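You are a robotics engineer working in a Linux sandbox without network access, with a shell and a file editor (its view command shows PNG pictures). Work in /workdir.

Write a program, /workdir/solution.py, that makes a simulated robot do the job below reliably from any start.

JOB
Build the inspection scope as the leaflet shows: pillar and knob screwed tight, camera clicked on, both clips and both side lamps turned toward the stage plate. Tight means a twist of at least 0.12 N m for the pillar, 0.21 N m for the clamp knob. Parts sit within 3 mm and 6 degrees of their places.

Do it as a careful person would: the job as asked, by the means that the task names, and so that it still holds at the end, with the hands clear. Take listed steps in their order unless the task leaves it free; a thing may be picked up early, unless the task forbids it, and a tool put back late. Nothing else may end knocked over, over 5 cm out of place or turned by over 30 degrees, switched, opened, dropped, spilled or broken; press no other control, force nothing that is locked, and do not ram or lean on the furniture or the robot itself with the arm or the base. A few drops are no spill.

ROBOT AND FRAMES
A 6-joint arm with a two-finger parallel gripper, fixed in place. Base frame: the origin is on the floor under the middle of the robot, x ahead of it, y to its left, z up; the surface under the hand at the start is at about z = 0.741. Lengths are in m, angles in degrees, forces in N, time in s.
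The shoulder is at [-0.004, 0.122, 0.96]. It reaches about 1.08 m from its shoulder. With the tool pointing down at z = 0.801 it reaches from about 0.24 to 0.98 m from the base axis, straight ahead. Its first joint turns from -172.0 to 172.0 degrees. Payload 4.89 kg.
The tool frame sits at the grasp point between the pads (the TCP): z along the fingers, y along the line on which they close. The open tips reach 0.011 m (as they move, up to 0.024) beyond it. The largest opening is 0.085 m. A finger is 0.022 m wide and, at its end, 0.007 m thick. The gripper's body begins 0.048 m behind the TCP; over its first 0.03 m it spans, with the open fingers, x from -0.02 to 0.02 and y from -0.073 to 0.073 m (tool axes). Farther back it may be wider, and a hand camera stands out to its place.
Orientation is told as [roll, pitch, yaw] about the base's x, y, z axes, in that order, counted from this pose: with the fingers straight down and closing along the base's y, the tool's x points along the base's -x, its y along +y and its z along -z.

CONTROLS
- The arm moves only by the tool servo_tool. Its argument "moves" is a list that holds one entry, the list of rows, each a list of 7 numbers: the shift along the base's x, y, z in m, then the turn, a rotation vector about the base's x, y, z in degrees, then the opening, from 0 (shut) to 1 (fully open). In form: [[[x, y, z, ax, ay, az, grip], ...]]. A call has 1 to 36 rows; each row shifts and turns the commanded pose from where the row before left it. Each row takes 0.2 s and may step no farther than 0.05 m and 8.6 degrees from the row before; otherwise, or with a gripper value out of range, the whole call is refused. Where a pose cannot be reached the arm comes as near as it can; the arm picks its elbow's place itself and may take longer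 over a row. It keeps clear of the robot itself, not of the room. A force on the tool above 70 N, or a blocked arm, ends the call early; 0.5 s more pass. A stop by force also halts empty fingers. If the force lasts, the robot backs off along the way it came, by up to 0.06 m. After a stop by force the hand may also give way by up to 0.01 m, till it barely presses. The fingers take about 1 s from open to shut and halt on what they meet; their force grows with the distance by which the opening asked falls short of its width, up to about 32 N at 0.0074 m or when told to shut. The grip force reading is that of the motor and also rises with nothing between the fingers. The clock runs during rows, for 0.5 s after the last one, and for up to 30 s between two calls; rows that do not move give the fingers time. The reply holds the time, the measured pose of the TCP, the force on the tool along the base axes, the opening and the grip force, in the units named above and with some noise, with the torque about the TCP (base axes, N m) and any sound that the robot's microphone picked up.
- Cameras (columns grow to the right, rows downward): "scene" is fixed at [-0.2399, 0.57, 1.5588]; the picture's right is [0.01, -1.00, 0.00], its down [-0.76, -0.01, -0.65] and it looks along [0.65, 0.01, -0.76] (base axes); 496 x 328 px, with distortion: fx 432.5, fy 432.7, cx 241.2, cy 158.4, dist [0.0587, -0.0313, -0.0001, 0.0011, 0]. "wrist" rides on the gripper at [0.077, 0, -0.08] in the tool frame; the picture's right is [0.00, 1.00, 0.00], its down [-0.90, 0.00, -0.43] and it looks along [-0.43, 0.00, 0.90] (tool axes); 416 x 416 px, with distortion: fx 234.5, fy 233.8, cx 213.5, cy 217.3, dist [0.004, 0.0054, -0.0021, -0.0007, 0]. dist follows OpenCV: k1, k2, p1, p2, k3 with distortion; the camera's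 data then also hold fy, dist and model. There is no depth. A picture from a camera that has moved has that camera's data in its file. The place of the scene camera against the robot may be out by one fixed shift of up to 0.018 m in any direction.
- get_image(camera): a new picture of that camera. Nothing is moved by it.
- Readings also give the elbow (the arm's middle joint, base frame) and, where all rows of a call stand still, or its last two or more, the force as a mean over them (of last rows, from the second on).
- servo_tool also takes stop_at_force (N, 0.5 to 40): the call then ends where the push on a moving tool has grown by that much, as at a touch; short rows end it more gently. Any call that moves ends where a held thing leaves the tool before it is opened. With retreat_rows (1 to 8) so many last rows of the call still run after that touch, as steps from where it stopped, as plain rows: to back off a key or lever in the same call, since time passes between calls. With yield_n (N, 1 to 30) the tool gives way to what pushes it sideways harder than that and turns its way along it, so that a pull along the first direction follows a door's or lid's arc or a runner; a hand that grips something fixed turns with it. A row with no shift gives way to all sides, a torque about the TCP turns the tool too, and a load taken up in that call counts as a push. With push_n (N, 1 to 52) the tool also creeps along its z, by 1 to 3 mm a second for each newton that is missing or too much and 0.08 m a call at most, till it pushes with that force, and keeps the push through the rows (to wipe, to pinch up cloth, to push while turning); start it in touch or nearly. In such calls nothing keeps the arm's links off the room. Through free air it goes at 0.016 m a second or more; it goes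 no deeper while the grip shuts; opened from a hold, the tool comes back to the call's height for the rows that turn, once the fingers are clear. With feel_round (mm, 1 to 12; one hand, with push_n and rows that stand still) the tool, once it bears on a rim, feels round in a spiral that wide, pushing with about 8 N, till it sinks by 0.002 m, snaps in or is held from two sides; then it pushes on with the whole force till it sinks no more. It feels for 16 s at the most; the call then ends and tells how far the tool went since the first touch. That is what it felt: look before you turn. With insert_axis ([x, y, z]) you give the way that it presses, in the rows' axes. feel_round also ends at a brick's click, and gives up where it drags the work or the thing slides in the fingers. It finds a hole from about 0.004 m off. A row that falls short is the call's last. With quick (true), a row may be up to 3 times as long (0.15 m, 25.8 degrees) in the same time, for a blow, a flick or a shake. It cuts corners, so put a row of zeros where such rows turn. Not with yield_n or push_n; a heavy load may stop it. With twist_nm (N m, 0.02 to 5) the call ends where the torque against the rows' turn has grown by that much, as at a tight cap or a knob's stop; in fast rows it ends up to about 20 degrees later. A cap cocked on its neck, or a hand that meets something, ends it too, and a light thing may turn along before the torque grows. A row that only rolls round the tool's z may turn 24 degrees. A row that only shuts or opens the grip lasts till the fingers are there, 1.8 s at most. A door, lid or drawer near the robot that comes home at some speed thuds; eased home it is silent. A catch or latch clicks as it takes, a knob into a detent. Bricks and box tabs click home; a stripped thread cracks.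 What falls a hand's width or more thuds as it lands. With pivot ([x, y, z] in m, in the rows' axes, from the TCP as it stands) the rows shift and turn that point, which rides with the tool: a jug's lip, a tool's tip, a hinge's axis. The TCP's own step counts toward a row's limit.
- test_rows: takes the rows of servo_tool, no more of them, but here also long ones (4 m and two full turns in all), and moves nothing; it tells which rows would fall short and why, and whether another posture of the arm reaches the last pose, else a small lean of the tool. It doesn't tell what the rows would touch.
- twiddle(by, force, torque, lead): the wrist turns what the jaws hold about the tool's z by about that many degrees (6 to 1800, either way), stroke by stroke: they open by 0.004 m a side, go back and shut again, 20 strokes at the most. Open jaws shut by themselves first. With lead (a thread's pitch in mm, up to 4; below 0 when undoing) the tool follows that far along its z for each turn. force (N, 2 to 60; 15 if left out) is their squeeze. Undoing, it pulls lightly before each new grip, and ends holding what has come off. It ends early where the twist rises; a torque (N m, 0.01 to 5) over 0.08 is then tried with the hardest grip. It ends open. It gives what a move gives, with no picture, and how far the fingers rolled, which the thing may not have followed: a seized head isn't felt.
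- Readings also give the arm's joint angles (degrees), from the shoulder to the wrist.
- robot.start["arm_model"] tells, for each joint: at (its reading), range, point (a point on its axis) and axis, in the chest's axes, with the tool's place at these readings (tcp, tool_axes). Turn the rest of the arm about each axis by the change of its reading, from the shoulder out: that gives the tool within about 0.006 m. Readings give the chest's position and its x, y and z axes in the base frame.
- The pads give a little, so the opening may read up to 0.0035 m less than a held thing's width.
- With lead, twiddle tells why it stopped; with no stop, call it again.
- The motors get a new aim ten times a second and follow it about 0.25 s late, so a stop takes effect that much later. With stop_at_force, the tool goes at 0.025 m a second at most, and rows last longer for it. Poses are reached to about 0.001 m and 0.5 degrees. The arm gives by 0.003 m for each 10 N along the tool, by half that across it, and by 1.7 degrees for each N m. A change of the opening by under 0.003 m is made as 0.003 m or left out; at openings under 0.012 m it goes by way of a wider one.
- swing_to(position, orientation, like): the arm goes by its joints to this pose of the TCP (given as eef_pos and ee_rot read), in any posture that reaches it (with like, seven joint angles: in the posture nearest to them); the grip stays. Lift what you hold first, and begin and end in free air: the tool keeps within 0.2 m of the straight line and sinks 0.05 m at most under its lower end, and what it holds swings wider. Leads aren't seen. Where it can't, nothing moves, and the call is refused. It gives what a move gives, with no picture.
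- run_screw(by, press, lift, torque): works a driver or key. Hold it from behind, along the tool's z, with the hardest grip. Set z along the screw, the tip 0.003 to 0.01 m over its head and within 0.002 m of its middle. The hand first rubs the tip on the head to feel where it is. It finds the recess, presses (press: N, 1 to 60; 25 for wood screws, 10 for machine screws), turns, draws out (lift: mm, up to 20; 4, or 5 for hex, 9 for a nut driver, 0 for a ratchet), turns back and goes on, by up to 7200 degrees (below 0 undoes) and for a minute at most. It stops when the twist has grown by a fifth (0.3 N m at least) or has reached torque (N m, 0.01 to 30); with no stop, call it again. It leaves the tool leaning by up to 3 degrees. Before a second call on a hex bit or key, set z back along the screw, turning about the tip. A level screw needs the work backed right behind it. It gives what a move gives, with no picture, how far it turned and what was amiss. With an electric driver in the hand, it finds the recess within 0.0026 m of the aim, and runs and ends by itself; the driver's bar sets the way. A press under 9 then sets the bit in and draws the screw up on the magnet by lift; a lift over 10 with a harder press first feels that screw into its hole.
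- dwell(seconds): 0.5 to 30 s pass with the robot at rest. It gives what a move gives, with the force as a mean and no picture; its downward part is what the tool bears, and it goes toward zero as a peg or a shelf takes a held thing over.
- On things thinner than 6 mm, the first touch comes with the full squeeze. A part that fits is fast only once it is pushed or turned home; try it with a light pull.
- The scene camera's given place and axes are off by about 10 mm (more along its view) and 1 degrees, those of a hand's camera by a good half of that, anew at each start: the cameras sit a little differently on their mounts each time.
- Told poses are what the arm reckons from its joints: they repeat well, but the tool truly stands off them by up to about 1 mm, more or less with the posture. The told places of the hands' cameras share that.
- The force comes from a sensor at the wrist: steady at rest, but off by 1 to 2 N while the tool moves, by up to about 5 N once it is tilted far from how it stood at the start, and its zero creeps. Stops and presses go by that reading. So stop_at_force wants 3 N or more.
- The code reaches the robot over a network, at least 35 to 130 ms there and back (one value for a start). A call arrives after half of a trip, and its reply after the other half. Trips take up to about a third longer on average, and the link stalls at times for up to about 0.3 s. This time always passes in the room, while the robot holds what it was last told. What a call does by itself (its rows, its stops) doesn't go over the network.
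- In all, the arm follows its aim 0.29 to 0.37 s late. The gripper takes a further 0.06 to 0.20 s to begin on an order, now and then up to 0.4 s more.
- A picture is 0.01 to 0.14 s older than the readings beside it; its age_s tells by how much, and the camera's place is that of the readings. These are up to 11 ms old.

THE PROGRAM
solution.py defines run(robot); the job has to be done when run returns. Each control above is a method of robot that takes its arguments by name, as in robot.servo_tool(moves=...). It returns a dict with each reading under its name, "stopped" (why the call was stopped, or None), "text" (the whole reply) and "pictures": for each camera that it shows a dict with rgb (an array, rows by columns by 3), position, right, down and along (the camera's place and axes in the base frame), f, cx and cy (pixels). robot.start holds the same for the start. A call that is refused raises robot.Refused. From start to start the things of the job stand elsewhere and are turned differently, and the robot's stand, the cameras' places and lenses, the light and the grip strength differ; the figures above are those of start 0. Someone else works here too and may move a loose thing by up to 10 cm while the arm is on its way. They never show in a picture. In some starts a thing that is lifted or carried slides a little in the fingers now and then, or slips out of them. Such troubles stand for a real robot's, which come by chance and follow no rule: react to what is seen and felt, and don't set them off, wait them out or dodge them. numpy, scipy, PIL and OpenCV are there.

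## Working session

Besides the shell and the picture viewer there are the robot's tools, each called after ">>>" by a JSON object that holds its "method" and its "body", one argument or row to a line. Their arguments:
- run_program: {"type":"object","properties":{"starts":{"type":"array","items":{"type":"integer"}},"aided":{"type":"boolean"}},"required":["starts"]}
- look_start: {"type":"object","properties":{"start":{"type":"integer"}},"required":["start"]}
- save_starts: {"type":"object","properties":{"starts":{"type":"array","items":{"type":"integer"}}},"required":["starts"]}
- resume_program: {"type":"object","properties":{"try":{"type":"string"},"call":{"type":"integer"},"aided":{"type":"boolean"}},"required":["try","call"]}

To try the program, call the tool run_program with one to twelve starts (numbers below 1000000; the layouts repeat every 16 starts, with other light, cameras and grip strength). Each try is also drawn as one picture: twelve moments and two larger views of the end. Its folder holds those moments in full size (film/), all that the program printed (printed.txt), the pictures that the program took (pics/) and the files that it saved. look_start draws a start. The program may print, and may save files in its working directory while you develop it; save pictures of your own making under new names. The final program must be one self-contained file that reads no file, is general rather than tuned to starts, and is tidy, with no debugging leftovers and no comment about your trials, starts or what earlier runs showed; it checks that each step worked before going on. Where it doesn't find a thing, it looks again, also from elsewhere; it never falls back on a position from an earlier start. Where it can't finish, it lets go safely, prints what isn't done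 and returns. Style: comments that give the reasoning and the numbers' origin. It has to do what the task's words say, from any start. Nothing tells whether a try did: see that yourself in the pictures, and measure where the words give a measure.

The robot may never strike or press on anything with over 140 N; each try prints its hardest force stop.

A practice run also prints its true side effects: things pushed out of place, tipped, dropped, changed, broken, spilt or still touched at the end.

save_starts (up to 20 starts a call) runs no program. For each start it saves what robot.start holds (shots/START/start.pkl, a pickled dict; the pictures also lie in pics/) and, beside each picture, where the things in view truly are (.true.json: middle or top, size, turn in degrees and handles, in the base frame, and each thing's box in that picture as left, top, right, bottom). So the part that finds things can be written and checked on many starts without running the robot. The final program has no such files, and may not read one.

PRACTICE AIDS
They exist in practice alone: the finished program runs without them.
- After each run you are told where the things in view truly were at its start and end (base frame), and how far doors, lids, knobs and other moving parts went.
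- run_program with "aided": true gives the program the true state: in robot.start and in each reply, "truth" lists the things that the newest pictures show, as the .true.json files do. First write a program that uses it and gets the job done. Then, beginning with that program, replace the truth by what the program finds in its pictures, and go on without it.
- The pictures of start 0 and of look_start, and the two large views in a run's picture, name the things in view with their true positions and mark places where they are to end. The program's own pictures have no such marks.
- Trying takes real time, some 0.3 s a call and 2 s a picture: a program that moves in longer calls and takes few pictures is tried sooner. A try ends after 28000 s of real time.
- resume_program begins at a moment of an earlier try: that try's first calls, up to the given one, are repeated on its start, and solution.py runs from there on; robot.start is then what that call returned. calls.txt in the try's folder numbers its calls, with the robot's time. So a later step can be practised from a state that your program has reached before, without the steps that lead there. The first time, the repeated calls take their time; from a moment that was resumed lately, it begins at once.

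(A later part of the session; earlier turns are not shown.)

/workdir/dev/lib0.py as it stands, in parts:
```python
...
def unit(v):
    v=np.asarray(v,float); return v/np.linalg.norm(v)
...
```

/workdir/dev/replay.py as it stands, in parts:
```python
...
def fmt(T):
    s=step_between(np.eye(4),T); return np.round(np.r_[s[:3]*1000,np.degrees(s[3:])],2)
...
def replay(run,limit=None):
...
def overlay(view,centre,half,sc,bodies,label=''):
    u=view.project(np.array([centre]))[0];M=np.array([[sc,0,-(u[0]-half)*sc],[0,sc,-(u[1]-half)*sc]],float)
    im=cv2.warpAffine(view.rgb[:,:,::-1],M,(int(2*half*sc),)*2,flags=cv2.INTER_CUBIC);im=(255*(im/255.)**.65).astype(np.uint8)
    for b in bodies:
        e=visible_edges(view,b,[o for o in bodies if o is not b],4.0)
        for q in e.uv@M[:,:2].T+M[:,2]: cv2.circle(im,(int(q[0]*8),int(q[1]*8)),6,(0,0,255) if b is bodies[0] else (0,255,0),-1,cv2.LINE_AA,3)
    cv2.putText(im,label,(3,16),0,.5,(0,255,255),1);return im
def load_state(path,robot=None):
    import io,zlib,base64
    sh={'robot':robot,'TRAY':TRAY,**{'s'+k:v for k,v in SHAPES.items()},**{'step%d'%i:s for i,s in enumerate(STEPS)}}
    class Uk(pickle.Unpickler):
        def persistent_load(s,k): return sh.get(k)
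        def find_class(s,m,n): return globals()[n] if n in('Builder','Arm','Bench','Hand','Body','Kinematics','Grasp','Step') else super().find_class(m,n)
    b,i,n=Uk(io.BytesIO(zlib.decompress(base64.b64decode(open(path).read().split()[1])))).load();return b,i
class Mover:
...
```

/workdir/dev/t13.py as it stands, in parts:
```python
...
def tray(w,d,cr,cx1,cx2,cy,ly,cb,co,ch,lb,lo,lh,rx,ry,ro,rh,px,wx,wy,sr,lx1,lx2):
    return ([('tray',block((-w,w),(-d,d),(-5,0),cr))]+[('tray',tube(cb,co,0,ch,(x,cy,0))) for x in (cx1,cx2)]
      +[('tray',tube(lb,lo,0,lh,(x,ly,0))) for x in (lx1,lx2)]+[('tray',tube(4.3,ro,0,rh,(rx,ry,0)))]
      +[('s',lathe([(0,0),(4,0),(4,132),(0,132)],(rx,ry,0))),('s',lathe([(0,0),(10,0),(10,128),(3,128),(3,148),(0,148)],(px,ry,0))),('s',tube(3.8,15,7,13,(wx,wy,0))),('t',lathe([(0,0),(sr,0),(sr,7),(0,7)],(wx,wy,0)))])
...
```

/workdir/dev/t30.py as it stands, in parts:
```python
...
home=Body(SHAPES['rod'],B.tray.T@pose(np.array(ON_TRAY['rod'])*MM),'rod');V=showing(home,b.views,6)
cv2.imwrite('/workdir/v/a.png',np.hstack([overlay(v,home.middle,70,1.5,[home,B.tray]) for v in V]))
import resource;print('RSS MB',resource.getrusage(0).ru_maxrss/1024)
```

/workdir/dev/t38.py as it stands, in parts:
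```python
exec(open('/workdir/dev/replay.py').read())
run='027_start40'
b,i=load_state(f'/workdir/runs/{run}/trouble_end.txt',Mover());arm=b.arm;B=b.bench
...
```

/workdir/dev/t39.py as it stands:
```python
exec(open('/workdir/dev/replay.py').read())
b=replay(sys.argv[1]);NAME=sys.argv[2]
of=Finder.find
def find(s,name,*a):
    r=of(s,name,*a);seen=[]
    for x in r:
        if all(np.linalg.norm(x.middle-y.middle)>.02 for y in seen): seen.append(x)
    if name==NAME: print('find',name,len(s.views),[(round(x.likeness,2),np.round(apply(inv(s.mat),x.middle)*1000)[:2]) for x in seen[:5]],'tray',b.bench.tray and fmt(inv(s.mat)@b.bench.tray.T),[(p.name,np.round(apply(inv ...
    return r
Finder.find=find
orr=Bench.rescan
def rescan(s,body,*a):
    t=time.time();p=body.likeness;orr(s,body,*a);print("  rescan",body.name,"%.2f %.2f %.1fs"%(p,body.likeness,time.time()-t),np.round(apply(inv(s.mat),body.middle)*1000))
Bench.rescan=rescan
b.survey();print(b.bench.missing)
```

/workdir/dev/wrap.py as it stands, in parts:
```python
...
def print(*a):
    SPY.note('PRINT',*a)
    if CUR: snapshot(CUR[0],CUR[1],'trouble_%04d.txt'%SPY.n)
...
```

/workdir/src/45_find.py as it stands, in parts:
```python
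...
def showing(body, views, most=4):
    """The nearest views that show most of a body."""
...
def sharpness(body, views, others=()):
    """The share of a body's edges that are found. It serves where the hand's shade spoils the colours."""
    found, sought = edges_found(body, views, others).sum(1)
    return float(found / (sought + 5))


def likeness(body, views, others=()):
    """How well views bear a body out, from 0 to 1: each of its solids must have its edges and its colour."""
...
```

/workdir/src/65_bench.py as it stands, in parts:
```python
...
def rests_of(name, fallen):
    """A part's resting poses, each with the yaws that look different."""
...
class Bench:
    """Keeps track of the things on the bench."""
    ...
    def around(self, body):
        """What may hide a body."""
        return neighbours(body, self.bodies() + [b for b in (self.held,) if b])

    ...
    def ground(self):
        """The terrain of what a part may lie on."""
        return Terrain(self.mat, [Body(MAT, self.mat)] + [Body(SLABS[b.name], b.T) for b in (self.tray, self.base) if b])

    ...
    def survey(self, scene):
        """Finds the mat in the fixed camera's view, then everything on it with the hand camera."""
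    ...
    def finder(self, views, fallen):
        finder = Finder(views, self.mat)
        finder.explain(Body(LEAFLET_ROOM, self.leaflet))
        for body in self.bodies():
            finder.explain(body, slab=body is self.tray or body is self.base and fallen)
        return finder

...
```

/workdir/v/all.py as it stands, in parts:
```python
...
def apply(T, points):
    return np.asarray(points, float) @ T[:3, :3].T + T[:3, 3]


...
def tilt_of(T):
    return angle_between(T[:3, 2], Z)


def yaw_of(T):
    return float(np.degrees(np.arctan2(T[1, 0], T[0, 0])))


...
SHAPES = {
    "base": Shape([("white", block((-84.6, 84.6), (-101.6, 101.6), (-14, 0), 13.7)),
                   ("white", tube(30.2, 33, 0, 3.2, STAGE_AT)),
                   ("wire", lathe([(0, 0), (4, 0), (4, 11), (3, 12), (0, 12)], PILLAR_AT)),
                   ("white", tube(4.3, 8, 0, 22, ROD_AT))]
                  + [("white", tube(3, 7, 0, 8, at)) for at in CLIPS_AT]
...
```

```bash
cd /workdir && cat src/65_bench.py
```

```text
# ---------------------------------------------------------------- what lies where

# The loose parts, the most telling first: what is found no longer passes for something else.
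KIT = ("base", "pillar", "rod", "washer", "camera", "lens arm", "knob", "adapter", "ring lamp", "lens",
       "long sleeve", "plate", "short sleeve", "lamp", "lamp", "clip", "clip")
ROUND = {"pillar", "rod", "plate", "long sleeve", "short sleeve", "washer", "knob", "lens", "adapter"}

# The sides that a part may have down: as it is laid out, and besides that after a fall.
LAID_OUT = {"clip": [(0.25, 0, -1), Y, -Y], "lamp": [Y, -Y], "adapter": [-Z, X], "rod": []}
FALLEN = {"pillar": [X], "rod": [X], "long sleeve": [X], "short sleeve": [X], "lens": [X, Z], "knob": [Z, X],
          "adapter": [Z], "camera": [X, Z], "clip": [(0.45, 0, 1)]}

# Likenesses: a part scores 0.4 to 0.8, a shiny one at times 0.3; other things score under 0.35, a bare place under 0.17.
SURE, LIKELY, STILL_THERE, GONE = 0.5, 0.36, 0.27, 0.17


@functools.lru_cache(maxsize=None)
def rests_of(name, fallen):
    """A part's resting poses, each with the yaws that look different."""
    shape, rests = SHAPES[name], []
    for down in LAID_OUT.get(name, [-Z]) + FALLEN.get(name, []) * fallen:
        rest = shape.resting(down)
        round_trip = 360 if abs(rest[2, 2]) < 0.999 else 1 if name in ROUND else 90 if name == "camera" else 360
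        rests.append((rest, range(0, round_trip, 10 if shape.radius > 0.06 else 15)))
    return rests


class Bench:
    """Keeps track of the things on the bench."""
    OVERVIEW = ((0.40, -0.28), (0.17, -0.28), (-0.08, -0.28), (-0.32, -0.28), (-0.34, 0.04),
                (-0.12, -0.08), (0.12, -0.06), (0.33, 0.14), (0.38, -0.08))      # on the mat, round the leaflet

    def __init__(self, arm):
        self.arm = arm
        self.mat = self.leaflet = self.tint = None
        self.wall_margin = self.leaflet_margin = 0.045      # the fixed camera places things no better
        self.tray = self.base = self.held = None
        self.loose, self.built = [], []
        self.missing = [(name, None) for name in KIT]      # each with its last known place
        self.handled = set()                                # only what was in the hand is likely to have fallen
        self.close_views = []                               # of the body that was last examined
        self._terrain = None, None

    # ------------------------------------------------------------ the map

    def bodies(self):
        return [b for b in (self.tray, self.base, *self.built, *self.loose) if b]

    def around(self, body):
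        """What may hide a body."""
        return neighbours(body, self.bodies() + [b for b in (self.held,) if b])

    def terrain(self, without=None):
        bodies = [Body(MAT, self.mat), Body(SURROUNDINGS, self.mat @ shift(x=-self.wall_margin))]
        bodies += [Body(LEAFLET_ROOM, self.leaflet @ shift(x, -self.leaflet_margin)) for x in (-self.leaflet_margin, self.leaflet_margin)]
        bodies += [b for b in self.bodies() if b is not without]
        unknown = max((SHAPES[name].corners[:, 2].max() + 0.01 for name, _ in self.missing), default=-1.0)
        key = unknown, np.array([b.T for b in bodies]).tobytes()
        if key != self._terrain[0]:
            self._terrain = key, Terrain(self.mat, bodies, unknown)
        return self._terrain[1]

    def ground(self):
        """The terrain of what a part may lie on."""
        return Terrain(self.mat, [Body(MAT, self.mat)] + [Body(SLABS[b.name], b.T) for b in (self.tray, self.base) if b])

    def ahead(self, point):
        """The tool pointing down at a point, with the roll joint in the middle of its range."""
        x, y, _ = point - self.arm.kinematics.foot
        return turn(Z, np.degrees(np.arctan2(y, x)) - 10) @ DOWN

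    # ------------------------------------------------------------ looking

    def look(self, target, distance, **how):
        view = self.arm.look(target, distance, self.terrain(), **how)
        return self.checked(view) if self.tint is not None else view

    def looks(self, targets, distance, spin=0, **how):
        """Views of those of the targets that the arm can look at."""
        views = []
        for target in targets:
            try:
                views.append(self.look(target, distance, **{"like": turn(Z, spin) @ self.ahead(target), **how}))
            except NoWay:
                continue
        return views

    def checked(self, view):
        """Paints a new view, and doubts whatever it ought to show and doesn't."""
        paint(view, self.tint)
        if self.held:
            self.held.T = view.tool @ self.arm.in_hand
        for body in [b for b in (self.base, *self.loose) if b]:
            points, others = apply(body.T, body.shape.sparse[::4]), self.around(body)
            shown = view.shows(view.project(points)) & (apply(inv(view.T), points)[:, 2] > 0.03)
            for other in others:
                shown[shown] = ~other.hides(view.eye, points[shown])
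            if shown.mean() > 0.6 and np.linalg.norm(view.eye - body.middle) < min(0.6, 16 * body.shape.radius):
                probe = Body(body.shape, body.T)
                fit(probe, [view], others, spread_about(pose(body.middle), body, 2, 3), reaches=(4, 2))
                body.doubted |= likeness(probe, [view], others) < GONE
        return view

    def overview(self):
        targets = [apply(self.mat, (x, y, 0)) for x, y in self.OVERVIEW]
        return self.looks(targets, 0.33, like=self.mat @ turn(Z, 90) @ DOWN, where=(0, -0.25), size=0.2)

    # ------------------------------------------------------------ the first survey

    def survey(self, scene):
        """Finds the mat in the fixed camera's view, then everything on it with the hand camera."""
        paint(scene, mat_tint([scene]))
        mat, _ = find_rectangle([scene], "teal", ["wood"], MAT_SIZE, shift(z=MAT_LEVEL), 1.4, 0.005, np.arange(180))
        self.mat = mat @ turn(Z, 180 * (mat[:3, 1] @ (mat[:3, 3] - self.arm.kinematics.foot) < 0))
        self.find_leaflet([scene], self.mat @ shift(-0.02, 0.15), 0.06)
        while self.wall_margin > 0 and not self.arm.is_free(self.terrain()):      # the arm can't be in the wall
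            self.wall_margin -= 0.01
        views = self.overview()
        pads = view_of_pads(views)
        self.remount(rough_mount(pads), views)
        self.tint = mat_tint(views)
        for view in views:
            paint(view, self.tint)
        self.find_mat(views)
        self.find_leaflet(views, self.leaflet, 0.03)
        self.wall_margin, self.leaflet_margin = 0.006, 0.004
        self.find_tray(views)
        self.take_stock(views)
        if self.base is None:
            self.recover("base")
        more = []
        for spin, lean, way in ((0, 30, -90), (-70, 35, 180), (-120, 0, 0), (0, 25, 90), (70, 35, 0), (120, 0, 0)):
            ahead = self.ahead(self.base.middle)
            like = turn(turn(Z, way)[:3, :3] @ -ahead[:3, 0], lean) @ turn(Z, spin) @ ahead
            more += self.looks([self.base.T[:3, 3]], 0.24, like=like, where=(0, -0.25), size=0.15)
        self.remount(fine_mount(self.arm.mount, pads, views + more, self.base, self.around(self.base)), views + more)
        self.base.T = aligned(self.base.T, Z)
        self.mat[2, 3] = self.leaflet[2, 3] = (self.base.T[2, 3] - 0.014 + MAT_LEVEL) / 2
        self.find_mat(views)
        self.find_tray(views + more)
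        for body in self.loose:
            self.settle(body, showing(body, views + more), 0.006)
        self.take_stock(views + more)
        self.take_stock(views + more, examine=True)

    def remount(self, mount, views):
        self.arm.mount = mount
        for view in views:
            view.T = view.told @ mount
            view.blind = blind_spots(view, view.tool, view.opening)

    def find_mat(self, views):
        self.mat, _ = find_rectangle(views, "teal", ["wood"], MAT_SIZE, self.mat, 0.48, 0.002, np.arange(-3, 3.1, 0.25))

    def find_leaflet(self, views, about, reach):
        tries = [Body(LEAFLET, about @ shift(x, y)) for x in (-reach, 0, reach) for y in (-0.7 * reach, 0, 0.7 * reach)]
        weight = spread((reach / MM, reach / MM, 1), (0.5, 0.5, 10))
        self.leaflet = max(tries, key=lambda b: fit(b, views, weight=weight, reaches=(14, 8, 4, 2))).T

    def find_tray(self, views):
        T, share = find_rectangle(views, "tray", ["wood", "teal"], TRAY_SIZE, self.mat @ shift(z=0.005), 0.5, 0.003,
                                  np.arange(-90, 90, 1.5))
        if share > 0.5:
            tries = [Body(TRAY, T @ turn(Z, yaw), "tray") for yaw in (0, 180)]
            for body in tries:
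                fit(body, showing(body, views, 6), self.loose, spread((5, 5, 0.5), (0.1, 0.1, 2)), reaches=(5, 3, 2))
            self.tray = max(tries, key=lambda b: likeness(b, showing(b, views, 6), self.loose))

    # ------------------------------------------------------------ finding parts

    def finder(self, views, fallen):
        finder = Finder(views, self.mat)
        finder.explain(Body(LEAFLET_ROOM, self.leaflet))
        for body in self.bodies():
            finder.explain(body, slab=body is self.tray or body is self.base and fallen)
        return finder

    def take_stock(self, views, examine=False, fallen=False, names=KIT):
        """Searches views for the missing parts. Finds count if they are sure, or else after a close look."""
        finder, ground = self.finder(views, fallen), self.ground()
        for entry in [entry for entry in self.missing if entry[0] in names]:
            name, shape = entry[0], SHAPES[entry[0]]
            rests = rests_of(name, fallen)
            found = finder.find(name, shape, rests, ground, 10 if name in ("clip", "rod") else 4) if rests else []
            for body in found:
                seen = showing(body, views)
                if name == "rod":                               # any long edge looks like it, but goes on past its ends
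                    body.likeness += 0.1 - 0.8 * max(likeness(Body(shape, body.T @ shift(z=z)), seen) for z in (-0.1, 0.1))
                elif examine and seen and shape.radius < 0.05 and body.likeness < SURE:
                    self.rescan(body, seen, fallen)             # with its shadow, colour places a small part poorly
            if name in ON_TRAY and self.tray:
                home = Body(shape, self.tray.T @ pose(np.array(ON_TRAY[name]) * MM), name)
                self.settle(home, showing(home, views), 0.003)
                home.likeness += 0.23                           # its holder speaks for it
                found.append(home)
            for body in sorted(found, key=lambda b: -b.likeness)[:5]:
                if body.likeness > GONE + 0.05 and self.examine(body, fallen, LIKELY) if examine else body.likeness > SURE:
                    self.missing = [e for e in self.missing if e is not entry]
                    self.add(body)
                    finder.explain(body)
                    break

    def add(self, body):
        if body.name == "base":
            self.base = body
            for part in self.built:
                part.T = body.T @ part.seat
        else:
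            self.loose.append(body)

    def lose(self, body):
        """Strikes a part from the map; it has to be searched for."""
        self.loose = [b for b in self.loose if b is not body]
        self.base = None if body is self.base else self.base
        self.missing.append((body.name, body.middle))

    def recover(self, name):
        """Searches for a missing part: round its last place, all over, then closely by strips from two sides."""
        count = sum(n == name for n, _ in self.missing)
        near = next(place for n, place in self.missing if n == name)
        sweeps = [self.overview]
        if near is not None:
            middle = np.r_[near[:2], self.mat[2, 3]]
            ring = [middle + self.mat[:3, :3] @ (x, y, 0) for x, y in ((0, 0), (0.09, 0.05), (0, -0.1), (-0.09, 0.05))]
            sweeps.insert(0, lambda: self.looks(ring, 0.25, size=0.06))
        for spin, y in itertools.product((0, 90), (-0.27, -0.11, 0.05, 0.21)):
            strip = [apply(self.mat, (x * np.sign(np.sin(20 * y)), y, 0)) for x in np.linspace(-0.42, 0.42, 6)]
            sweeps.append(functools.partial(self.looks, [p for p in strip if self.terrain().above(p) > -0.17], 0.2, spin, size=0.05))
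        for k, sweep in enumerate(sweeps):
            views = sweep()
            if views:
                self.take_stock(views, examine=True, fallen=name in self.handled or k > 1, names=[name])
            if sum(n == name for n, _ in self.missing) < count:
                return
        raise Hopeless(f"the {name} is nowhere to be seen")

    def update(self):
        """Looks into every doubt, and finds whatever is missing."""
        for _ in range(40):
            doubted = next((b for b in (self.base, *self.loose) if b and b.doubted), None)
            if self.missing:
                self.recover(min(self.missing, key=lambda entry: KIT.index(entry[0]))[0])
            elif doubted is None:
                return
            elif not self.examine(doubted):
                self.lose(doubted)

    def settle(self, body, views, doubt):
        """Fits a body on the bench to views. Where it nearly rests on one of its sides, it rests quite so."""
        if not views:
            return 0.0
        riders = self.built if body.name == "base" else []
        for part in riders:
            part.T = body.T @ part.seat
        others = [b for b in self.around(body) if b not in riders]
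        weight = spread_about(pose(body.middle), body, (4, 4, 1.2), (5, 5, 10))
        fit(body, views, others, weight, reaches=reaches_for(body, views, doubt), riders=riders)
        body.likeness = likeness(body, views, others + riders)
        free, lying = (body.likeness, body.T), tilt_of(body.T) > 3
        rest = body.shape.resting(-body.T[2, :3]) if lying else np.eye(4)
        if tilt_of(body.T @ inv(rest)) < 15 and (body.name != "rod" or tilt_of(body.T) > 45):      # it leans in its holder
            level = aligned(body.T @ inv(rest), Z, apply(rest, body.shape.middle)) @ rest
            weight = spread_about(pose(body.middle), body, (4, 4, 1.2), (0.4, 0.4, 10) if lying else (0.05, 0.05, 10))
            fit(body, views, others, weight, level, (3, 2, 2), riders)
            body.likeness = likeness(body, views, others + riders)
            if lying and not riders and body.likeness < free[0] - 0.05:      # it leans on something
                body.likeness, body.T = free
        return body.likeness

    def examine(self, body, fallen=False, enough=STILL_THERE):
        """Looks closely at a body from two sides, or four if it is hard to make out, and fits it. Tells
        whether it is really there."""
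        distance, size = 0.125 + body.shape.radius, body.shape.radius + 0.01 + 0.12 * (body.name == "base")
        views = []
        for _ in range(2):
            count = len(views)
            for right in (-0.3, 0.3):
                views += self.looks([body.middle], distance, like=None if views else self.ahead(body.middle),
                                    where=(right, -0.25), apart=views, size=size)
            if len(views) > count and self.settle(body, views, 0.006) < SURE + 0.05 and body.name != "base":
                self.rescan(body, views, fallen or body.name in self.handled)
            if not GONE < body.likeness < SURE + 0.03:
                break
        body.doubted, self.close_views = False, views
        return body.likeness > enough

    def rescan(self, body, views, fallen):
        """Tries all the ways in which a part may lie at about its place, and keeps the best."""
        ground, place = self.ground(), pose(body.middle)
        poses = [ground.carrying(body.shape, place @ turn(Z, yaw) @ rest) for rest, yaws in rests_of(body.name, fallen)
                 for yaw in np.arange(0, yaws.stop, 8)]
        best = body.likeness, body.T
        for T in scan(body.shape, poses, lattice(X, Y, 0.016, 0.0016), views, 6):
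            body.T = T
            best = max(best, (self.settle(body, views, 0.003) - 0.02, body.T), key=lambda pair: pair[0])
        body.likeness, body.T = best
```

```bash
cd /workdir && cat src/85_job.py
```

```text
# ---------------------------------------------------------------- building

STIFFNESS = 6.7 / MM          # of the arm across the tool, as stated, in N per m
TIGHTER = 1.5                 # times the torque asked for: the wrist reads it to about 0.03 N m


def pecks(sight):
    """Offsets to try when a part lands on a rim, the likeliest first: a honeycomb finer than any
    chamfer is wide. A flat view leaves the aim less sure along the line of sight."""
    along = unit(sight * (1, 1, 0))
    doubt = 0.7 + 1.3 * (1 - sight[2] ** 2) ** 2
    grid = sorted(((i + j % 2 / 2, 0.87 * j) for i in range(-6, 7) for j in range(-4, 5)),
                  key=lambda p: np.hypot(p[0] / doubt, p[1] / 0.7))
    return [(u * along + v * np.cross(Z, along)) * 0.9 * MM for u, v in grid[:37]]


class Builder:
    def __init__(self, robot):
        self.robot, self.arm = robot, Arm(robot)
        self.bench = Bench(self.arm)
        self.hand = Hand(self.arm, self.bench)
        self.final = False          # whether the held part is on its way to its seat, or only to a free spot
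        self.failures = 0           # how often it has failed to get there

    def survey(self):
        for _ in range(3):
            self.bench = self.hand.bench = Bench(self.arm)
            try:
                return self.bench.survey(View(self.robot.start["pictures"]["scene"]))
            except Trouble as trouble:
                print(f"Looking over the bench: {trouble}")
        raise Hopeless("the bench could not be looked over")

    def built(self, name):
        return next(b for b in self.bench.built if b.name == name)

    def seat_of(self, step):
        seat = self.bench.base.T @ step.seat
        if step.mate in (None, "pillar"):
            return seat
        lens_arm = self.built("lens arm")                   # the rest rides on it
        return turned(seat, self.seat_of(lens_arm.step), -self.askew(lens_arm))

    def goals(self, step):
        """The poses in which a part may go in, with prices: one that must be turned later costs more."""
        price = 0.0 if step.name in ROUND else 1.5
        yaws = range(0, 360, 15) if step.name in ROUND | {"clip", "lamp"} else [0]
        return [(self.seat_of(step) @ turn(Z, yaw) @ shift(z=step.drop), price * (yaw != 0)) for yaw in yaws]

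    # ------------------------------------------------------------ lining up

    def sight_base(self, views):
        """Refits the base with what is on it. One view alone moves it less readily, and needs all the
        edges that it can get; with more, the parts that can turn in their seats are left out."""
        bench, mm = self.bench, 2 if len(views) > 1 else 0.5
        riders = [b for b in bench.built if len(views) == 1 or b.name not in SWIVELS]
        others = [b for b in bench.around(bench.base) if b not in riders]
        fit(bench.base, views, others, spread((mm, mm, mm / 2), (0.1, 0.1, mm / 2)), aligned(bench.base.T, Z), (6, 3, 2, 2), riders)
        for body in bench.built:
            body.T = bench.base.T @ body.seat

    def aims(self, step, yaw, view):
        """For each rim, the pose at seat level in line with which the part passes it, from a new view."""
        bench = self.bench
        self.sight_base([view])
        self.hand.sight(view)
        seat = self.seat_of(step)
        if step.mate:
            mate = self.built(step.mate)
            probe = Body(mate.shape, mate.T)
            fit(probe, [view], bench.around(mate), spread((0.4, 0.4, 0.1), (0.02, 0.02, 0.3)), reaches=(2, 2))
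            at = apply(inv(mate.step.seat), step.seat[:3, 3] + Z * step.rims[-1])
            seat = moved(seat, (apply(probe.T, at) - seat[:3, 3]) * (1, 1, 0))
        seat = seat @ turn(Z, yaw_of(inv(seat) @ aligned(self.hand.part, seat[:3, 2])) if step.name in ROUND else yaw)
        if len(step.rims) == 1:
            return [seat]
        rod = self.built("rod")                             # it leans in its socket
        probe = Body(rod.shape, rod.T)
        weight = spread_about(rod.T @ shift(z=0.011), rod, (0.2, 0.2, 0.1), (1, 1, 0.1))
        fit(probe, [view], bench.around(rod), weight, reaches=(6, 3, 2))
        return [moved(seat, (apply(probe.T, (0, 0, 0.132)) - apply(seat, (0, 0.03, step.rims[0]))) * (1, 1, 0)), seat]

    def line_up(self, step, goal):
        """Brings the part to 4 mm over its first rim, seeing it and the base in the same pictures."""
        hand, bench, arm = self.hand, self.bench, self.arm
        yaw = yaw_of(inv(self.seat_of(step)) @ goal)
        hand.carry(goal)
        for k in range(5):
            view = bench.checked(arm.picture())
            if bench.base.doubted:
                raise Trouble("the base has moved")
            before = arm.in_hand
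            aims = self.aims(step, yaw, view)
            if k > 1 and np.linalg.norm((arm.in_hand - before)[:3, 3]) < 0.6 * MM:
                break
            if not hand.as_planned() and hand.suited([(aims[-1] @ shift(z=step.drop + MM), 0.0)], 0.0) is None:
                raise Trouble("it has shifted in the fingers")
            hover = aims[0] @ shift(z=step.rims[0] + 0.004)
            hand.move(moved(hover, Z * max(0.0, (hand.part - hover)[2, 3])), 0.004, rest=2)
            if hand.move(hover, 0.004, rest=3, stop_at_force=5):
                raise Trouble("it met something on the way down")
            arm.recentre()
        return aims

    # ------------------------------------------------------------ putting in

    def height(self, aim):
        return (inv(aim) @ self.hand.part)[2, 3]

    def pass_rim(self, aim, rim, free, depth=4 * MM):
        """Feels the part over a rim: it is told to go some 3 mm lower, so the arm's give presses it
        on with 10 N at most unless it goes in. Gives the aim at which it went in."""
        hand, arm = self.hand, self.arm
        landings = []
        for offset in pecks(unit((hand.part - arm.tool @ LENS)[:3, 3])):
            for _ in range(3):
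                at = moved(aim, offset)
                hand.move(moved(at, Z * (rim + 1.5 * MM)), 0.002, rest=1)
                hand.move(moved(at, Z * (rim - depth)), 0.001, rest=4)
                force = (arm.feel() - free)[:3]
                if force[2] < 2.5:
                    return moved(at, force * (1, 1, 0) / STIFFNESS)
                landings.append(self.height(aim))
                rim, depth = max(landings[-3:]), 3 * MM
                hand.move(moved(at, Z * (rim + 1.5 * MM)), 0.002)
                if np.linalg.norm(force[:2]) < 0.35 * force[2] and landings[-1] > rim - 0.6 * MM:
                    break
                offset = offset + unit(force * (1, 1, 0)) * 0.5 * MM      # a chamfer points the way
        raise Trouble("it doesn't go in")

    def lower(self, step, goal, floor):
        """Feels the part in, and down until it bears at about a height over its seat. Gives its aim
        and what the wrist reads in free air."""
        hand, arm = self.hand, self.arm
        aims = self.line_up(step, goal)
        free, aim = arm.feel(), aims[0]
        for aim, rim in zip(aims, step.rims):
            if rim > floor + step.drop + 5 * MM:
                aim = self.pass_rim(aim, rim, free)
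        slack = np.clip((step.rims[-1] - floor) / 2, 2.2 * MM, 3.3 * MM)      # nearer to home than to the rim
        for _ in range(4):
            near = floor + step.drop + 0.004
            if self.height(aim) < near + 0.002 or not hand.move(aim @ shift(z=near), 0.003, 2, stop_at_force=8):
                hand.move(aim @ shift(z=floor - 0.004), 0.0008, rest=3, stop_at_force=6)
            if self.height(aim) < floor + step.drop + slack:
                return aim, free
            aim = self.pass_rim(aim, self.height(aim), free, 3 * MM)
        raise Trouble("it doesn't go home")

    def press(self, free, most):
        """Pushes down ever harder, by some 2.5 N a call, until a snap is heard, the push has reached
        most or the pads slide. Tells whether it snapped."""
        arm, pushes = self.arm, [-np.inf] * 3
        while not arm.heard("snap") and pushes[-1] < most and not pushes[-3] + 1.5 > pushes[-1] > 8 and len(pushes) < 30:
            arm.line(moved(arm.aim, -Z * 1.2 * MM), rest=3)
            pushes.append((arm.feel() - free)[2])
        snapped = arm.heard("snap")
        arm.line(moved(arm.tool, -Z * 0.3 * MM), rest=2)
        return snapped

    def click(self, step, goal):
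        """Presses the camera on. Where the pads slide before it snaps, the shut fingers press on its top."""
        hand, arm = self.hand, self.arm
        _, free = self.lower(step, goal, 0.002)
        snapped = self.press(free, 32)
        camera = hand.let_go()
        if self.confirm(step, camera) and not snapped:
            top = pose(apply(camera.T, (0, 0, 0.046)), (camera.T @ hand.grasp.T)[:3, :3]) @ shift(z=-tip_reach(0))
            arm.grip(0)
            arm.travel(moved(top, Z * 0.015), self.bench.terrain())
            free = arm.feel()
            arm.line(moved(top, -Z * 0.003), 0.001, rest=2, stop_at_force=5)
            snapped = self.press(free, 40)
            arm.line(moved(top, Z * 0.03), 0.005)
            arm.grip(FULL)
            if not snapped:
                print("No click was heard from the camera, though it was pressed on with 40 N.")

    def in_thread(self, step):
        """Whether the held part may have caught its thread: lifting it would lift the base."""
        off = inv(self.seat_of(step)) @ self.hand.part
        return bool(step.torque) and np.linalg.norm(off[:2, 3]) < 4.5 * MM and off[2, 3] < step.thread - MM and tilt_of(off) < 7

    def screw(self, step, undo=0):
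        """Screws the held part tight, or undoes it by so many degrees."""
        hand, arm = self.hand, self.arm
        if hand.grasp.T[2, 2] > -0.999:
            return self.strokes(step, undo)
        if not hand.as_planned():                           # take it anew, along its axis
            straight = aligned(hand.part, Z) @ hand.grasp.T
            arm.grip(hand.grasp.width + GAP, rest=2)
            arm.line(straight, 0.003, rest=2)
            hand.seat(inv(hand.grasp.T), self.bench.held)
        if undo:
            return arm.took(self.robot.twiddle(by=-undo, force=32, torque=3 * step.torque, lead=-step.pitch / MM))
        for _ in range(5):
            reply = arm.took(self.robot.twiddle(by=1800, force=15, torque=TIGHTER * step.torque, lead=step.pitch / MM))
            if "torque" in (reply["stopped"] or ""):
                return
        raise Trouble("it doesn't get tight")

    def strokes(self, step, undo):
        """Screws with a leaning tool, where the arm can't stand it straight: the hand swings round the
        screw's axis, and takes hold anew for each stroke. The axis is known to a millimetre only, which
        would drag the base; so at each of its halts the hand learns to give way to the side."""
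        hand, arm, terrain = self.hand, self.arm, self.bench.terrain()
        sense = 1 if undo else -1
        axis, start, width = aligned(hand.part, Z), arm.tool, hand.grasp.width
        angles = np.arange(-75, 76, 15)
        sinks = -MM, max(0.0, self.height(self.seat_of(step)))
        tools = np.array([[turned(start, axis, sense * a, sink) for a in angles] for sink in sinks])
        good = np.isfinite(awkwardness(arm.kinematics, terrain, tools, 0.0).sum(0) + crowding(tools[1], terrain, width))
        first = angles[~good & (angles < 0)].max(initial=-90) + 15
        last = angles[~good & (angles > 0)].min(initial=90) - 15
        if last - first < 30:
            raise Trouble("the hand has no room to swing")
        halts = np.linspace(first, last, 1 + int(np.ceil((last - first) / 30)))
        give, free, a, rolled, firm = np.zeros((len(halts), 3)), [], 0, 0, 0

        def swing(b, press):
            sink = press - sense * step.pitch * rolled / 360
            arm.follow([moved(turned(start, axis, sense * c, sink), [np.interp(c, halts, g) for g in give.T])
                        for c in np.linspace(a, b, 2 + int(abs(b - a) / 8))[1:]], rest=2)
            return b

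        for k in itertools.cycle(range(1, len(halts))):
            if k == 1:
                arm.grip(width + GAP, rest=2)
                free.append(arm.feel())
                a = swing(first, -0.5 * MM)
                free.append(arm.feel())
                arm.grip(0, rest=2)
            a, rolled = swing(halts[k], 0.3 * MM), rolled + halts[k] - a
            force, torque = np.split(arm.feel() - np.median(free[-6:], axis=0), 2)
            twist = (torque + np.cross((arm.tool - axis)[:3, 3], force))[2]
            give[k:None if len(free) == 2 else k + 1] += 0.7 * force * (1, 1, 0) / STIFFNESS
            SPY.note("stroke", round(rolled), round(a), np.round(force, 1), round(twist, 2))
            # The pads slip at about 0.25 N m on the pillar and 0.3 on the knob, which spares the threads.
            firm += twist > step.torque + 0.03
            if rolled >= undo if undo else twist > step.torque + 0.07 or firm > 2:
                return
            if rolled > 360 * (step.thread / step.pitch + 2.5):
                raise Trouble("it doesn't get tight")

    # ------------------------------------------------------------ checking

    def inspect(self, body, views, guesses=()):
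        """Fits a part on the base to views from two sides, or up to four where it is hard to make out.
        guesses: other poses to begin from, in the base's frame."""
        bench, size = self.bench, body.shape.radius
        guesses = [inv(bench.base.T) @ body.T, *guesses]
        for k in range(4):
            views += bench.looks([body.middle], 0.14 + size, apart=views, size=size + 0.03)
            if len(views) > 1:
                self.sight_base(views)
                fits = []
                for T in guesses:
                    body.T = bench.base.T @ T
                    fit(body, views, bench.around(body), spread_about(pose(body.middle), body, (2, 2, 1), 3), reaches=(6, 3, 2))
                    fits.append((likeness(body, views, bench.around(body)), body.T))
                body.likeness, body.T = max(fits, key=lambda pair: pair[0])
                if body.likeness > LIKELY:
                    break
        body.doubted, body.seat = False, inv(bench.base.T) @ body.T

    def inspect_arms(self):
        views = []
        for body in map(self.built, ("lens arm", "ring lamp")):
            self.inspect(body, views, [body.step.seat @ turn(Z, yaw) for yaw in range(-9, 10, 2)])

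    def confirm(self, step, body):
        """Looks whether a part that left the hand sits in its seat. If not, it is loose or missing again."""
        bench = self.bench
        if body.name != step.name or np.linalg.norm((body.T - self.seat_of(step))[:2, 3]) > 0.02:
            bench.lose(body)
            return False
        bench.loose.append(body)
        views = [bench.checked(self.arm.picture())]
        self.inspect(body, views)
        seat = self.seat_of(step)
        if body.likeness < SURE:                            # it may have stuck on its way, or slid on
            yaw = yaw_of(inv(seat) @ body.T)
            poses = [seat @ turn(Z, yaw + a) for a in (range(0, 360, 10) if step.name in ("clip", "lamp") else [0])]
            for T in scan(body.shape, poses, np.arange(0, step.rims[0] + 0.004, MM)[:, None] * Z, views, 3):
                probe = Body(body.shape, T)
                fit(probe, views, bench.around(body), spread_about(pose(probe.middle), probe, 2, 3), reaches=(4, 2))
                probe.likeness = likeness(probe, views, bench.around(body))
                if probe.likeness > body.likeness + 0.1:
                    body.T, body.likeness = probe.T, probe.likeness
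        # The arms droop by 3 degrees until the knob is tight; a plate that lies on its rim leans by 3.
        off, lean = inv(seat) @ body.T, 1.8 if step.name == "plate" else 7
        rise = 0.6 * step.thread or 2.8 * MM
        if body.likeness < GONE:
            bench.lose(body)
        elif -5 * MM < off[2, 3] < rise and np.linalg.norm(off[:2, 3]) < 4.5 * MM and tilt_of(off) < lean:
            bench.loose.remove(body)
            body.step, body.seat = step, inv(bench.base.T) @ body.T
            bench.built.append(body)
        return body in bench.built

    def askew(self, body):
        """The turn that would set a seated part right."""
        return -yaw_of(inv(self.seat_of(body.step)) @ body.T)

    # ------------------------------------------------------------ setting right

    def swivel(self, body, yaw=0.0, beyond=0.0):
        """Takes hold of a seated part and turns it toward a yaw in its seat, as far as one grasp
        allows. It first goes on beyond that by so many degrees."""
        bench, hand, arm = self.bench, self.hand, self.arm
        bench.update()
        wanted, axis, options = self.askew(body) + yaw, aligned(body.T, Z), []
        for share in (1, 1 / 2, 1 / 3, 1 / 5):
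            way = [turned(body.T, axis, a) for a in np.linspace(0, share * wanted, 3 + int(abs(share * wanted) / 12))]
            grasp = choose_grasp(arm.kinematics, bench.terrain(body), body.name, [(way[0], 0.0)], [(way[-1], 0.0)], 0.01, via=way[1:-1])
            if grasp:
                options.append((grasp.cost + 1 / share, share, grasp))
                if grasp.cost < 6:
                    break
        if not options:
            raise Hopeless(f"there is no way to turn the {body.name}")
        _, share, grasp = min(options, key=lambda option: option[0])
        hand.take(body, grasp)
        axis, start = aligned(hand.part, Z), arm.aim
        angle = yaw - yaw_of(inv(self.seat_of(body.step)) @ hand.part) if share == 1 else share * wanted
        angles = [*np.linspace(0, angle + beyond, 4 + int(abs(angle) / 3)), *[angle + beyond] * 3, angle + beyond / 2, angle]
        arm.follow([turned(start, axis, a) for a in angles], 3, stop_at_force=15)

    def turn_knob(self, knob, undo):
        self.bench.update()
        here = [(aligned(knob.T, Z), 0.0)]
        knob.T, grasp = here[0][0], choose_grasp(self.arm.kinematics, self.bench.terrain(knob), knob.name, here, here, 0.01, True)
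        if grasp is None:
            raise Hopeless("there is no way to turn the knob")
        self.hand.take(knob, grasp)
        self.screw(knob.step, undo)

    def rework(self, action, body, *amounts):
        """Acts on a part that can't leave its seat, and tries again after any trouble."""
        for _ in range(4):
            try:
                return action(body, *amounts)
            except Trouble as trouble:
                print(f"{body.name}: {trouble}")
            finally:
                if self.bench.held:
                    self.bench.built.append(self.hand.let_go())
                self.inspect(body, [])
        raise Hopeless(f"the {body.name} could not be set right")

    def true_arms(self):
        """The knob drags the arms round as it clamps them, by up to the 7 degrees that the rod's play
        allows. Then it is slackened, and the lens arm is set ahead by as much as a short turn of the
        knob drags it. The rod takes the ring lamp along, 3 degrees behind the lens arm."""
        knob, lens_arm, ring_lamp = map(self.built, ("knob", "lens arm", "ring lamp"))
        drags = []
        for k in range(7):
            before = self.askew(lens_arm)
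            self.inspect_arms()
            if abs(self.askew(lens_arm)) < 0.9 + 0.15 * k and self.askew(ring_lamp) < 1.5 + 0.3 * k:
                return
            drags.append(self.askew(lens_arm) - before)
            ahead = np.clip(np.mean(drags[1:]) if k else min(1.5, drags[0]), -1, 6.5)       # the first turns drag most
            self.rework(self.turn_knob, knob, 120)
            self.inspect_arms()
            self.rework(self.swivel, lens_arm, ahead, max(0.0, 3.3 - ahead) * (self.askew(ring_lamp) > 0.7))
            self.rework(self.turn_knob, knob, 0)
        print("The arms could not be clamped quite straight.")

    # ------------------------------------------------------------ the steps

    def face_front(self, camera):
        """Looks at the camera's sides until it is clear which one bears the label."""
        views = list(self.bench.close_views)
        ahead = yaw_of(self.bench.ahead(camera.middle) @ DOWN)
        for azimuth in sorted((yaw_of(camera.T) + 90 * k for k in range(4)), key=lambda a: abs(wrap(a - ahead))):
            views += self.bench.looks([camera.middle], 0.14, like=turn(Z, azimuth) @ turn(Y, -35) @ DOWN, size=0.045)
            camera.T, margin = front_first(camera, views)
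            if margin > 0.15:
                return

    def fetch(self, step):
        """Takes a part for the step, or one that is in its way. Tells whether the grasp can place it."""
        bench, kinematics = self.bench, self.arm.kinematics
        for body in [b for b in bench.loose if b.name == step.name]:
            bench.looks([body.middle], 0.3, size=0.15)
            if not bench.examine(body):
                bench.lose(body)
            if bench.missing or any(b.doubted for b in bench.loose):
                raise Trouble("things have moved")
            if body.name == "camera":
                self.face_front(body)
            grasp, final = plan_move(kinematics, bench.terrain(body), bench.mat, body, self.goals(step),
                                     step.rims[0] + 0.02, bool(step.torque))
            if grasp:
                self.hand.take(body, grasp)
                return final
        for other in sorted(neighbours(body, bench.loose, 0.06), key=lambda b: np.linalg.norm(b.middle - body.middle)):
            terrain = bench.terrain(other)
            spots = free_spots(bench.terrain(), bench.mat, kinematics.foot)
            places = stations(terrain, spots, other.name, other.shape.resting(-other.T[2, :3]))
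            grasp = places and choose_grasp(kinematics, terrain, other.name, [(other.T, 0.0)], places, 0.03)
            if grasp and bench.examine(other):
                self.hand.take(other, grasp)
                return False
        raise Hopeless(f"there is no way to take the {step.name}")

    def attempt(self, step):
        """Goes on with a step from wherever the last attempt left it."""
        bench, hand = self.bench, self.hand
        fresh = bench.held is None
        if fresh:
            bench.update()
            if step.mate == "lens arm":
                self.inspect_arms()
            self.final, self.failures = self.fetch(step), 0
        if self.in_thread(step):
            self.screw(step)
            return self.release(step)
        if not hand.lift():
            return self.confirm(step, hand.let_go())
        if not fresh:
            self.failures += 1
            bench.update()
        planned = fresh and hand.as_planned()
        if not self.final:
            return hand.set_down(hand.grasp.goal) if planned else hand.park()
        goal = hand.grasp.goal if planned else hand.suited(self.goals(step), step.rims[0] + 0.02)
        if goal is None or self.failures > 2:
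            return hand.park()
        if step.name == "camera":
            return self.click(step, goal)
        self.lower(step, goal, step.thread)
        if step.torque:
            self.screw(step)
        self.release(step)

    def release(self, step):
        body = self.hand.let_go()
        body.T = moved(body.T, Z * (self.seat_of(step) - body.T)[2, 3])
        self.confirm(step, body)

    def do(self, step):
        for _ in range(16):
            body = next((b for b in self.bench.built if b.step is step), None)
            try:
                if body is None:
                    self.attempt(step)
                elif body.doubted:
                    self.bench.built.remove(body)
                    self.confirm(step, body)
                elif abs(self.askew(body)) > SWIVELS.get(step.name, 360):
                    self.swivel(body)
                    self.confirm(step, self.hand.let_go())
                else:
                    return self.true_arms() if step.name == "knob" else None
            except Trouble as trouble:
                print(f"{step.name}: {trouble}")
        raise Hopeless(f"the {step.name} could not be fitted")

    def retire(self, step):
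        """Leaves the hand empty and well clear of everything."""
        bench, hand, arm = self.bench, self.hand, self.arm
        for k in range(6):
            try:
                if bench.held and (bench.base and self.in_thread(step) or not hand.lift()):
                    hand.let_go()
                elif bench.held and k < 3:
                    hand.park()
                elif bench.held:                            # on whatever lies under it
                    hand.move(moved(hand.part, -Z * 0.3), 0.004, stop_at_force=4)
                    hand.let_go()
                terrain = bench.terrain()
                clear = [moved(T, Z * rise) for T in (told_pose(self.robot.start), arm.aim) for rise in (0.15, 0.1, 0.05, 0)]
                return arm.travel(next((T for T in clear if arm.route(T, terrain) is not None), arm.aim), terrain)
            except Trouble as trouble:
                print(f"Clearing the hand: {trouble}")


def run(robot):
    builder, step = Builder(robot), STEPS[0]
    try:
        builder.survey()
        for step in STEPS:
            builder.do(step)
        print("The scope is built.")
    except Exception as cause:                              # whatever it is, the hand must still be cleared
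        print(f"Not done: {', '.join(s.name for s in STEPS[STEPS.index(step):])} ({cause}).")
    builder.retire(step)
```

```bash
cd /workdir && cat dev/replay.py && cat > dev/t40.py <<'E'
exec(open('/workdir/dev/replay.py').read())
b=replay('027_start40')
store={}
ots=Bench.take_stock
def ts(s,views,*a,**k):
    store['views']=views
    if k.get('examine'): raise KeyboardInterrupt
    return ots(s,views,*a,**k)
Bench.take_stock=ts
try: b.survey()
except KeyboardInterrupt: pass
B=b.bench;V=store['views']
print('mount',fmt(b.arm.mount),'tray',fmt(B.tray.T),'mat',fmt(B.mat),B.missing)
b2,i=load_state('/workdir/runs/027_start40/trouble_end.txt',Mover())
print('mount',fmt(b2.arm.mount),'tray',fmt(b2.bench.tray.T),'mat',fmt(b2.bench.mat),np.median(b2.arm.offsets,axis=0))
target=apply(B.mat,np.array([.152,-.153,.013]))
F_=B.finder(V,False);G=B.ground();r=F_.find('clip',SHAPES['clip'],rests_of('clip',False),G,10)
x=min(r,key=lambda x:np.linalg.norm(x.middle-target))
S=showing(x,V,6)
print(x.likeness,x.middle,tilt_of(x.T),[o.name for o in B.around(x)])
B.rescan(x,S[:4],False);print(x.likeness,x.middle,tilt_of(x.T),yaw_of(x.T))
for v in S: print('%.2f %.2f %.2f %.2f'%(np.linalg.norm(v.eye-target),likeness(x,[v],B.around(x)),likeness(x,[v],[]),sharpness(x,[v])),np.round(unit(x.middle-v.eye),2))
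def cm(v,k):
    w=copy.copy(v);w.rgb=np.dstack([v.colours[k]]*3);return w
cv2.imwrite('/workdir/v/a.png',np.vstack([np.hstack([overlay(f(v),np.array(target),50,2.4,bb,'%.2f'%(np.linalg.norm(v.eye-target))) for v in S]) for f,bb in((lambda v:v,[]),(lambda v:v,[x]),(lambda v:cm(v,'steel'),[]),(lambda v:cm(v,'wire'),[]))]))
E
time python dev/t40.py 2>&1 | tail -20
```

```text
# offline replay of a run's wrist pictures; exec this, then B=replay('024_start26')
import glob,json,pickle,sys,time,os
exec(''.join(open(f).read() for f in sorted(glob.glob('/workdir/src/*.py'))))
np.set_printoptions(precision=2, suppress=True, linewidth=200)
def fmt(T):
    s=step_between(np.eye(4),T); return np.round(np.r_[s[:3]*1000,np.degrees(s[3:])],2)
def loadpic(f):
    p=json.load(open(f));p['rgb']=cv2.imread(f[:-4]+'png')[:,:,::-1].copy();p['position']=np.array(p['position']);return p
class Replay:
    class Refused(Exception): pass
    def __init__(s,run):
        k=int(run.split('start')[1])%16;s.start=pickle.load(open(f'/workdir/shots/{k}/start.pkl','rb'));d=f'/workdir/runs/{run}/pics/'
        s.start['pictures']={c:loadpic(d+f'000_{c}.json') for c in('scene','wrist')}
        s.files=sorted(glob.glob(d+'*_wrist.json'),key=lambda f:int(os.path.basename(f).split('_')[0]))[1:];s.i=0
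        s.off=np.zeros(3);s.start['eef_pos']=(View(s.start['pictures']['wrist']).T@inv(LENS))[:3,3]
def replay(run,limit=None):
    R=Replay(run);b=Builder(R);arm=b.arm
    def look(target,distance,terrain,**k):
        if R.i>=(limit or len(R.files)): raise NoWay('no more')
        # the next recorded picture, if it looks at about the target
        p=loadpic(R.files[R.i]);p['position']=p['position']-R.off;v=View(p,arm.mount);v.file=R.files[R.i]
        v.tool,v.opening=v.told@inv(LENS),FULL;v.blind=blind_spots(v,v.tool,v.opening)
        c=apply(inv(v.T),target)
        if np.abs(c[:2]/c[2]).max()>0.8 or c[2]<0: raise NoWay('elsewhere')
        R.i+=1;b.views.append(v);return v
    b.views=[];arm.look=look;return b
def overlay(view,centre,half,sc,bodies,label=''):
    u=view.project(np.array([centre]))[0];M=np.array([[sc,0,-(u[0]-half)*sc],[0,sc,-(u[1]-half)*sc]],float)
    im=cv2.warpAffine(view.rgb[:,:,::-1],M,(int(2*half*sc),)*2,flags=cv2.INTER_CUBIC);im=(255*(im/255.)**.65).astype(np.uint8)
    for b in bodies:
        e=visible_edges(view,b,[o for o in bodies if o is not b],4.0)
        for q in e.uv@M[:,:2].T+M[:,2]: cv2.circle(im,(int(q[0]*8),int(q[1]*8)),6,(0,0,255) if b is bodies[0] else (0,255,0),-1,cv2.LINE_AA,3)
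    cv2.putText(im,label,(3,16),0,.5,(0,255,255),1);return im
def load_state(path,robot=None):
    import io,zlib,base64
    sh={'robot':robot,'TRAY':TRAY,**{'s'+k:v for k,v in SHAPES.items()},**{'step%d'%i:s for i,s in enumerate(STEPS)}}
    class Uk(pickle.Unpickler):
        def persistent_load(s,k): return sh.get(k)
        def find_class(s,m,n): return globals()[n] if n in('Builder','Arm','Bench','Hand','Body','Kinematics','Grasp','Step') else super().find_class(m,n)
    b,i,n=Uk(io.BytesIO(zlib.decompress(base64.b64decode(open(path).read().split()[1])))).load();return b,i
class Mover:
    class Refused(Exception): pass
    def __init__(s): s.g=1
    def servo_tool(s,moves,**k):
        T=s.arm.aim
        return {'stopped':None,'text':'','eef_pos':T[:3,3],'ee_rot':Rotation.from_matrix((T@DOWN)[:3,:3]).as_euler('xyz',degrees=True),'gripper_width':s.w}
def picfile(run,n):
    calls=[int(l.split()[0]) for l in open(f'/workdir/runs/{run}/calls.txt') if 'get_image' in l]
    files=sorted(glob.glob(f'/workdir/runs/{run}/pics/*_wrist.json'),key=lambda f:int(os.path.basename(f).split('_')[0]))[1:]
    assert len(calls)==len(files),(len(calls),len(files))
    return files[calls.index(n)]
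mount [ 0. -5.  5.  0.  0.  0.] tray [656.73 469.15 744.93   0.12  -0.06 -45.09] mat [579.83 721.25 742.     0.     0.   -45.  ] [('base', None), ('camera', None), ('knob', None), ('adapter', None), ('lamp', None), ('clip', None)]
mount [-0.21 -2.46  3.06  0.57 -0.02 -0.28] tray [656.99 468.27 747.26  -0.05  -0.09 -44.94] mat [581.24 719.83 742.26   0.     0.   -45.  ] [-0. -0. -0.]
0.21745178105541987 [0.58 0.5  0.75] 14.40137859852293 ['tray', 'rod', 'lamp']
0.4747867818563775 [0.58 0.51 0.75] 13.954703425576811 -95.14251383708503
0.30 0.47 0.47 0.47 [-0.28  0.17 -0.94]
0.31 0.21 0.21 0.27 [ 0.02 -0.13 -0.99]
0.35 0.63 0.63 0.63 [ 0.12  0.59 -0.8 ]
0.36 0.46 0.46 0.45 [ 0.35  0.41 -0.84]
0.43 0.23 0.23 0.26 [ 0.7  -0.06 -0.71]
real	0m20.782s
user	0m28.329s
sys	0m0.180s
```

```bash
cd /workdir && time python dev/t39.py 027_start40 clip 2>&1 | cut -c1-330 | tail -60
```

```text
find clip 9 [(0.55, array([   5., -237.])), (0.31, array([ 177., -342.])), (0.26, array([333., -26.])), (0.22, array([ 159., -158.])), (0.15, array([ 253., -175.]))] tray [ 232.64 -123.88    2.93    0.13   -0.     -0.09] []
find clip 9 [(0.33, array([ 261., -301.])), (0.31, array([ 177., -342.])), (0.26, array([333., -26.])), (0.22, array([ 159., -158.])), (0.15, array([ 253., -175.]))] tray [ 232.64 -123.88    2.93    0.13   -0.     -0.09] []
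find clip 15 [(0.36, array([  94., -307.])), (0.33, array([ 123., -307.])), (0.32, array([ -93., -307.])), (0.26, array([ 152., -152.])), (0.26, array([ 263., -304.]))] tray [ 231.27 -123.49    4.67   -0.02   -0.11    0.04] []
  rescan knob 0.47 0.47 0.3s [230.  50.  13.]
  rescan knob 0.47 0.47 0.2s [231.  49.  14.]
  rescan knob 0.46 0.46 0.2s [231.  49.  14.]
find clip 15 [(0.36, array([  94., -307.])), (0.33, array([ 123., -307.])), (0.32, array([ -93., -307.])), (0.26, array([ 152., -152.])), (0.26, array([ 263., -304.]))] tray [ 231.27 -123.49    4.67   -0.02   -0.11    0.04] []
  rescan clip 0.36 0.36 1.3s [  94. -307.    6.]
  rescan clip 0.33 0.33 1.2s [ 123. -307.    7.]
  rescan clip 0.32 0.32 0.7s [ -93. -307.    5.]
  rescan clip 0.26 0.26 1.5s [ 152. -152.   13.]
  rescan clip 0.26 0.31 1.1s [ 245. -308.    7.]
  rescan clip 0.20 0.24 1.0s [331. -25.  11.]
  rescan clip 0.15 0.15 1.2s [ 243. -173.   10.]
[('clip', None)]
real	0m44.435s
user	0m59.714s
sys	0m0.364s
```

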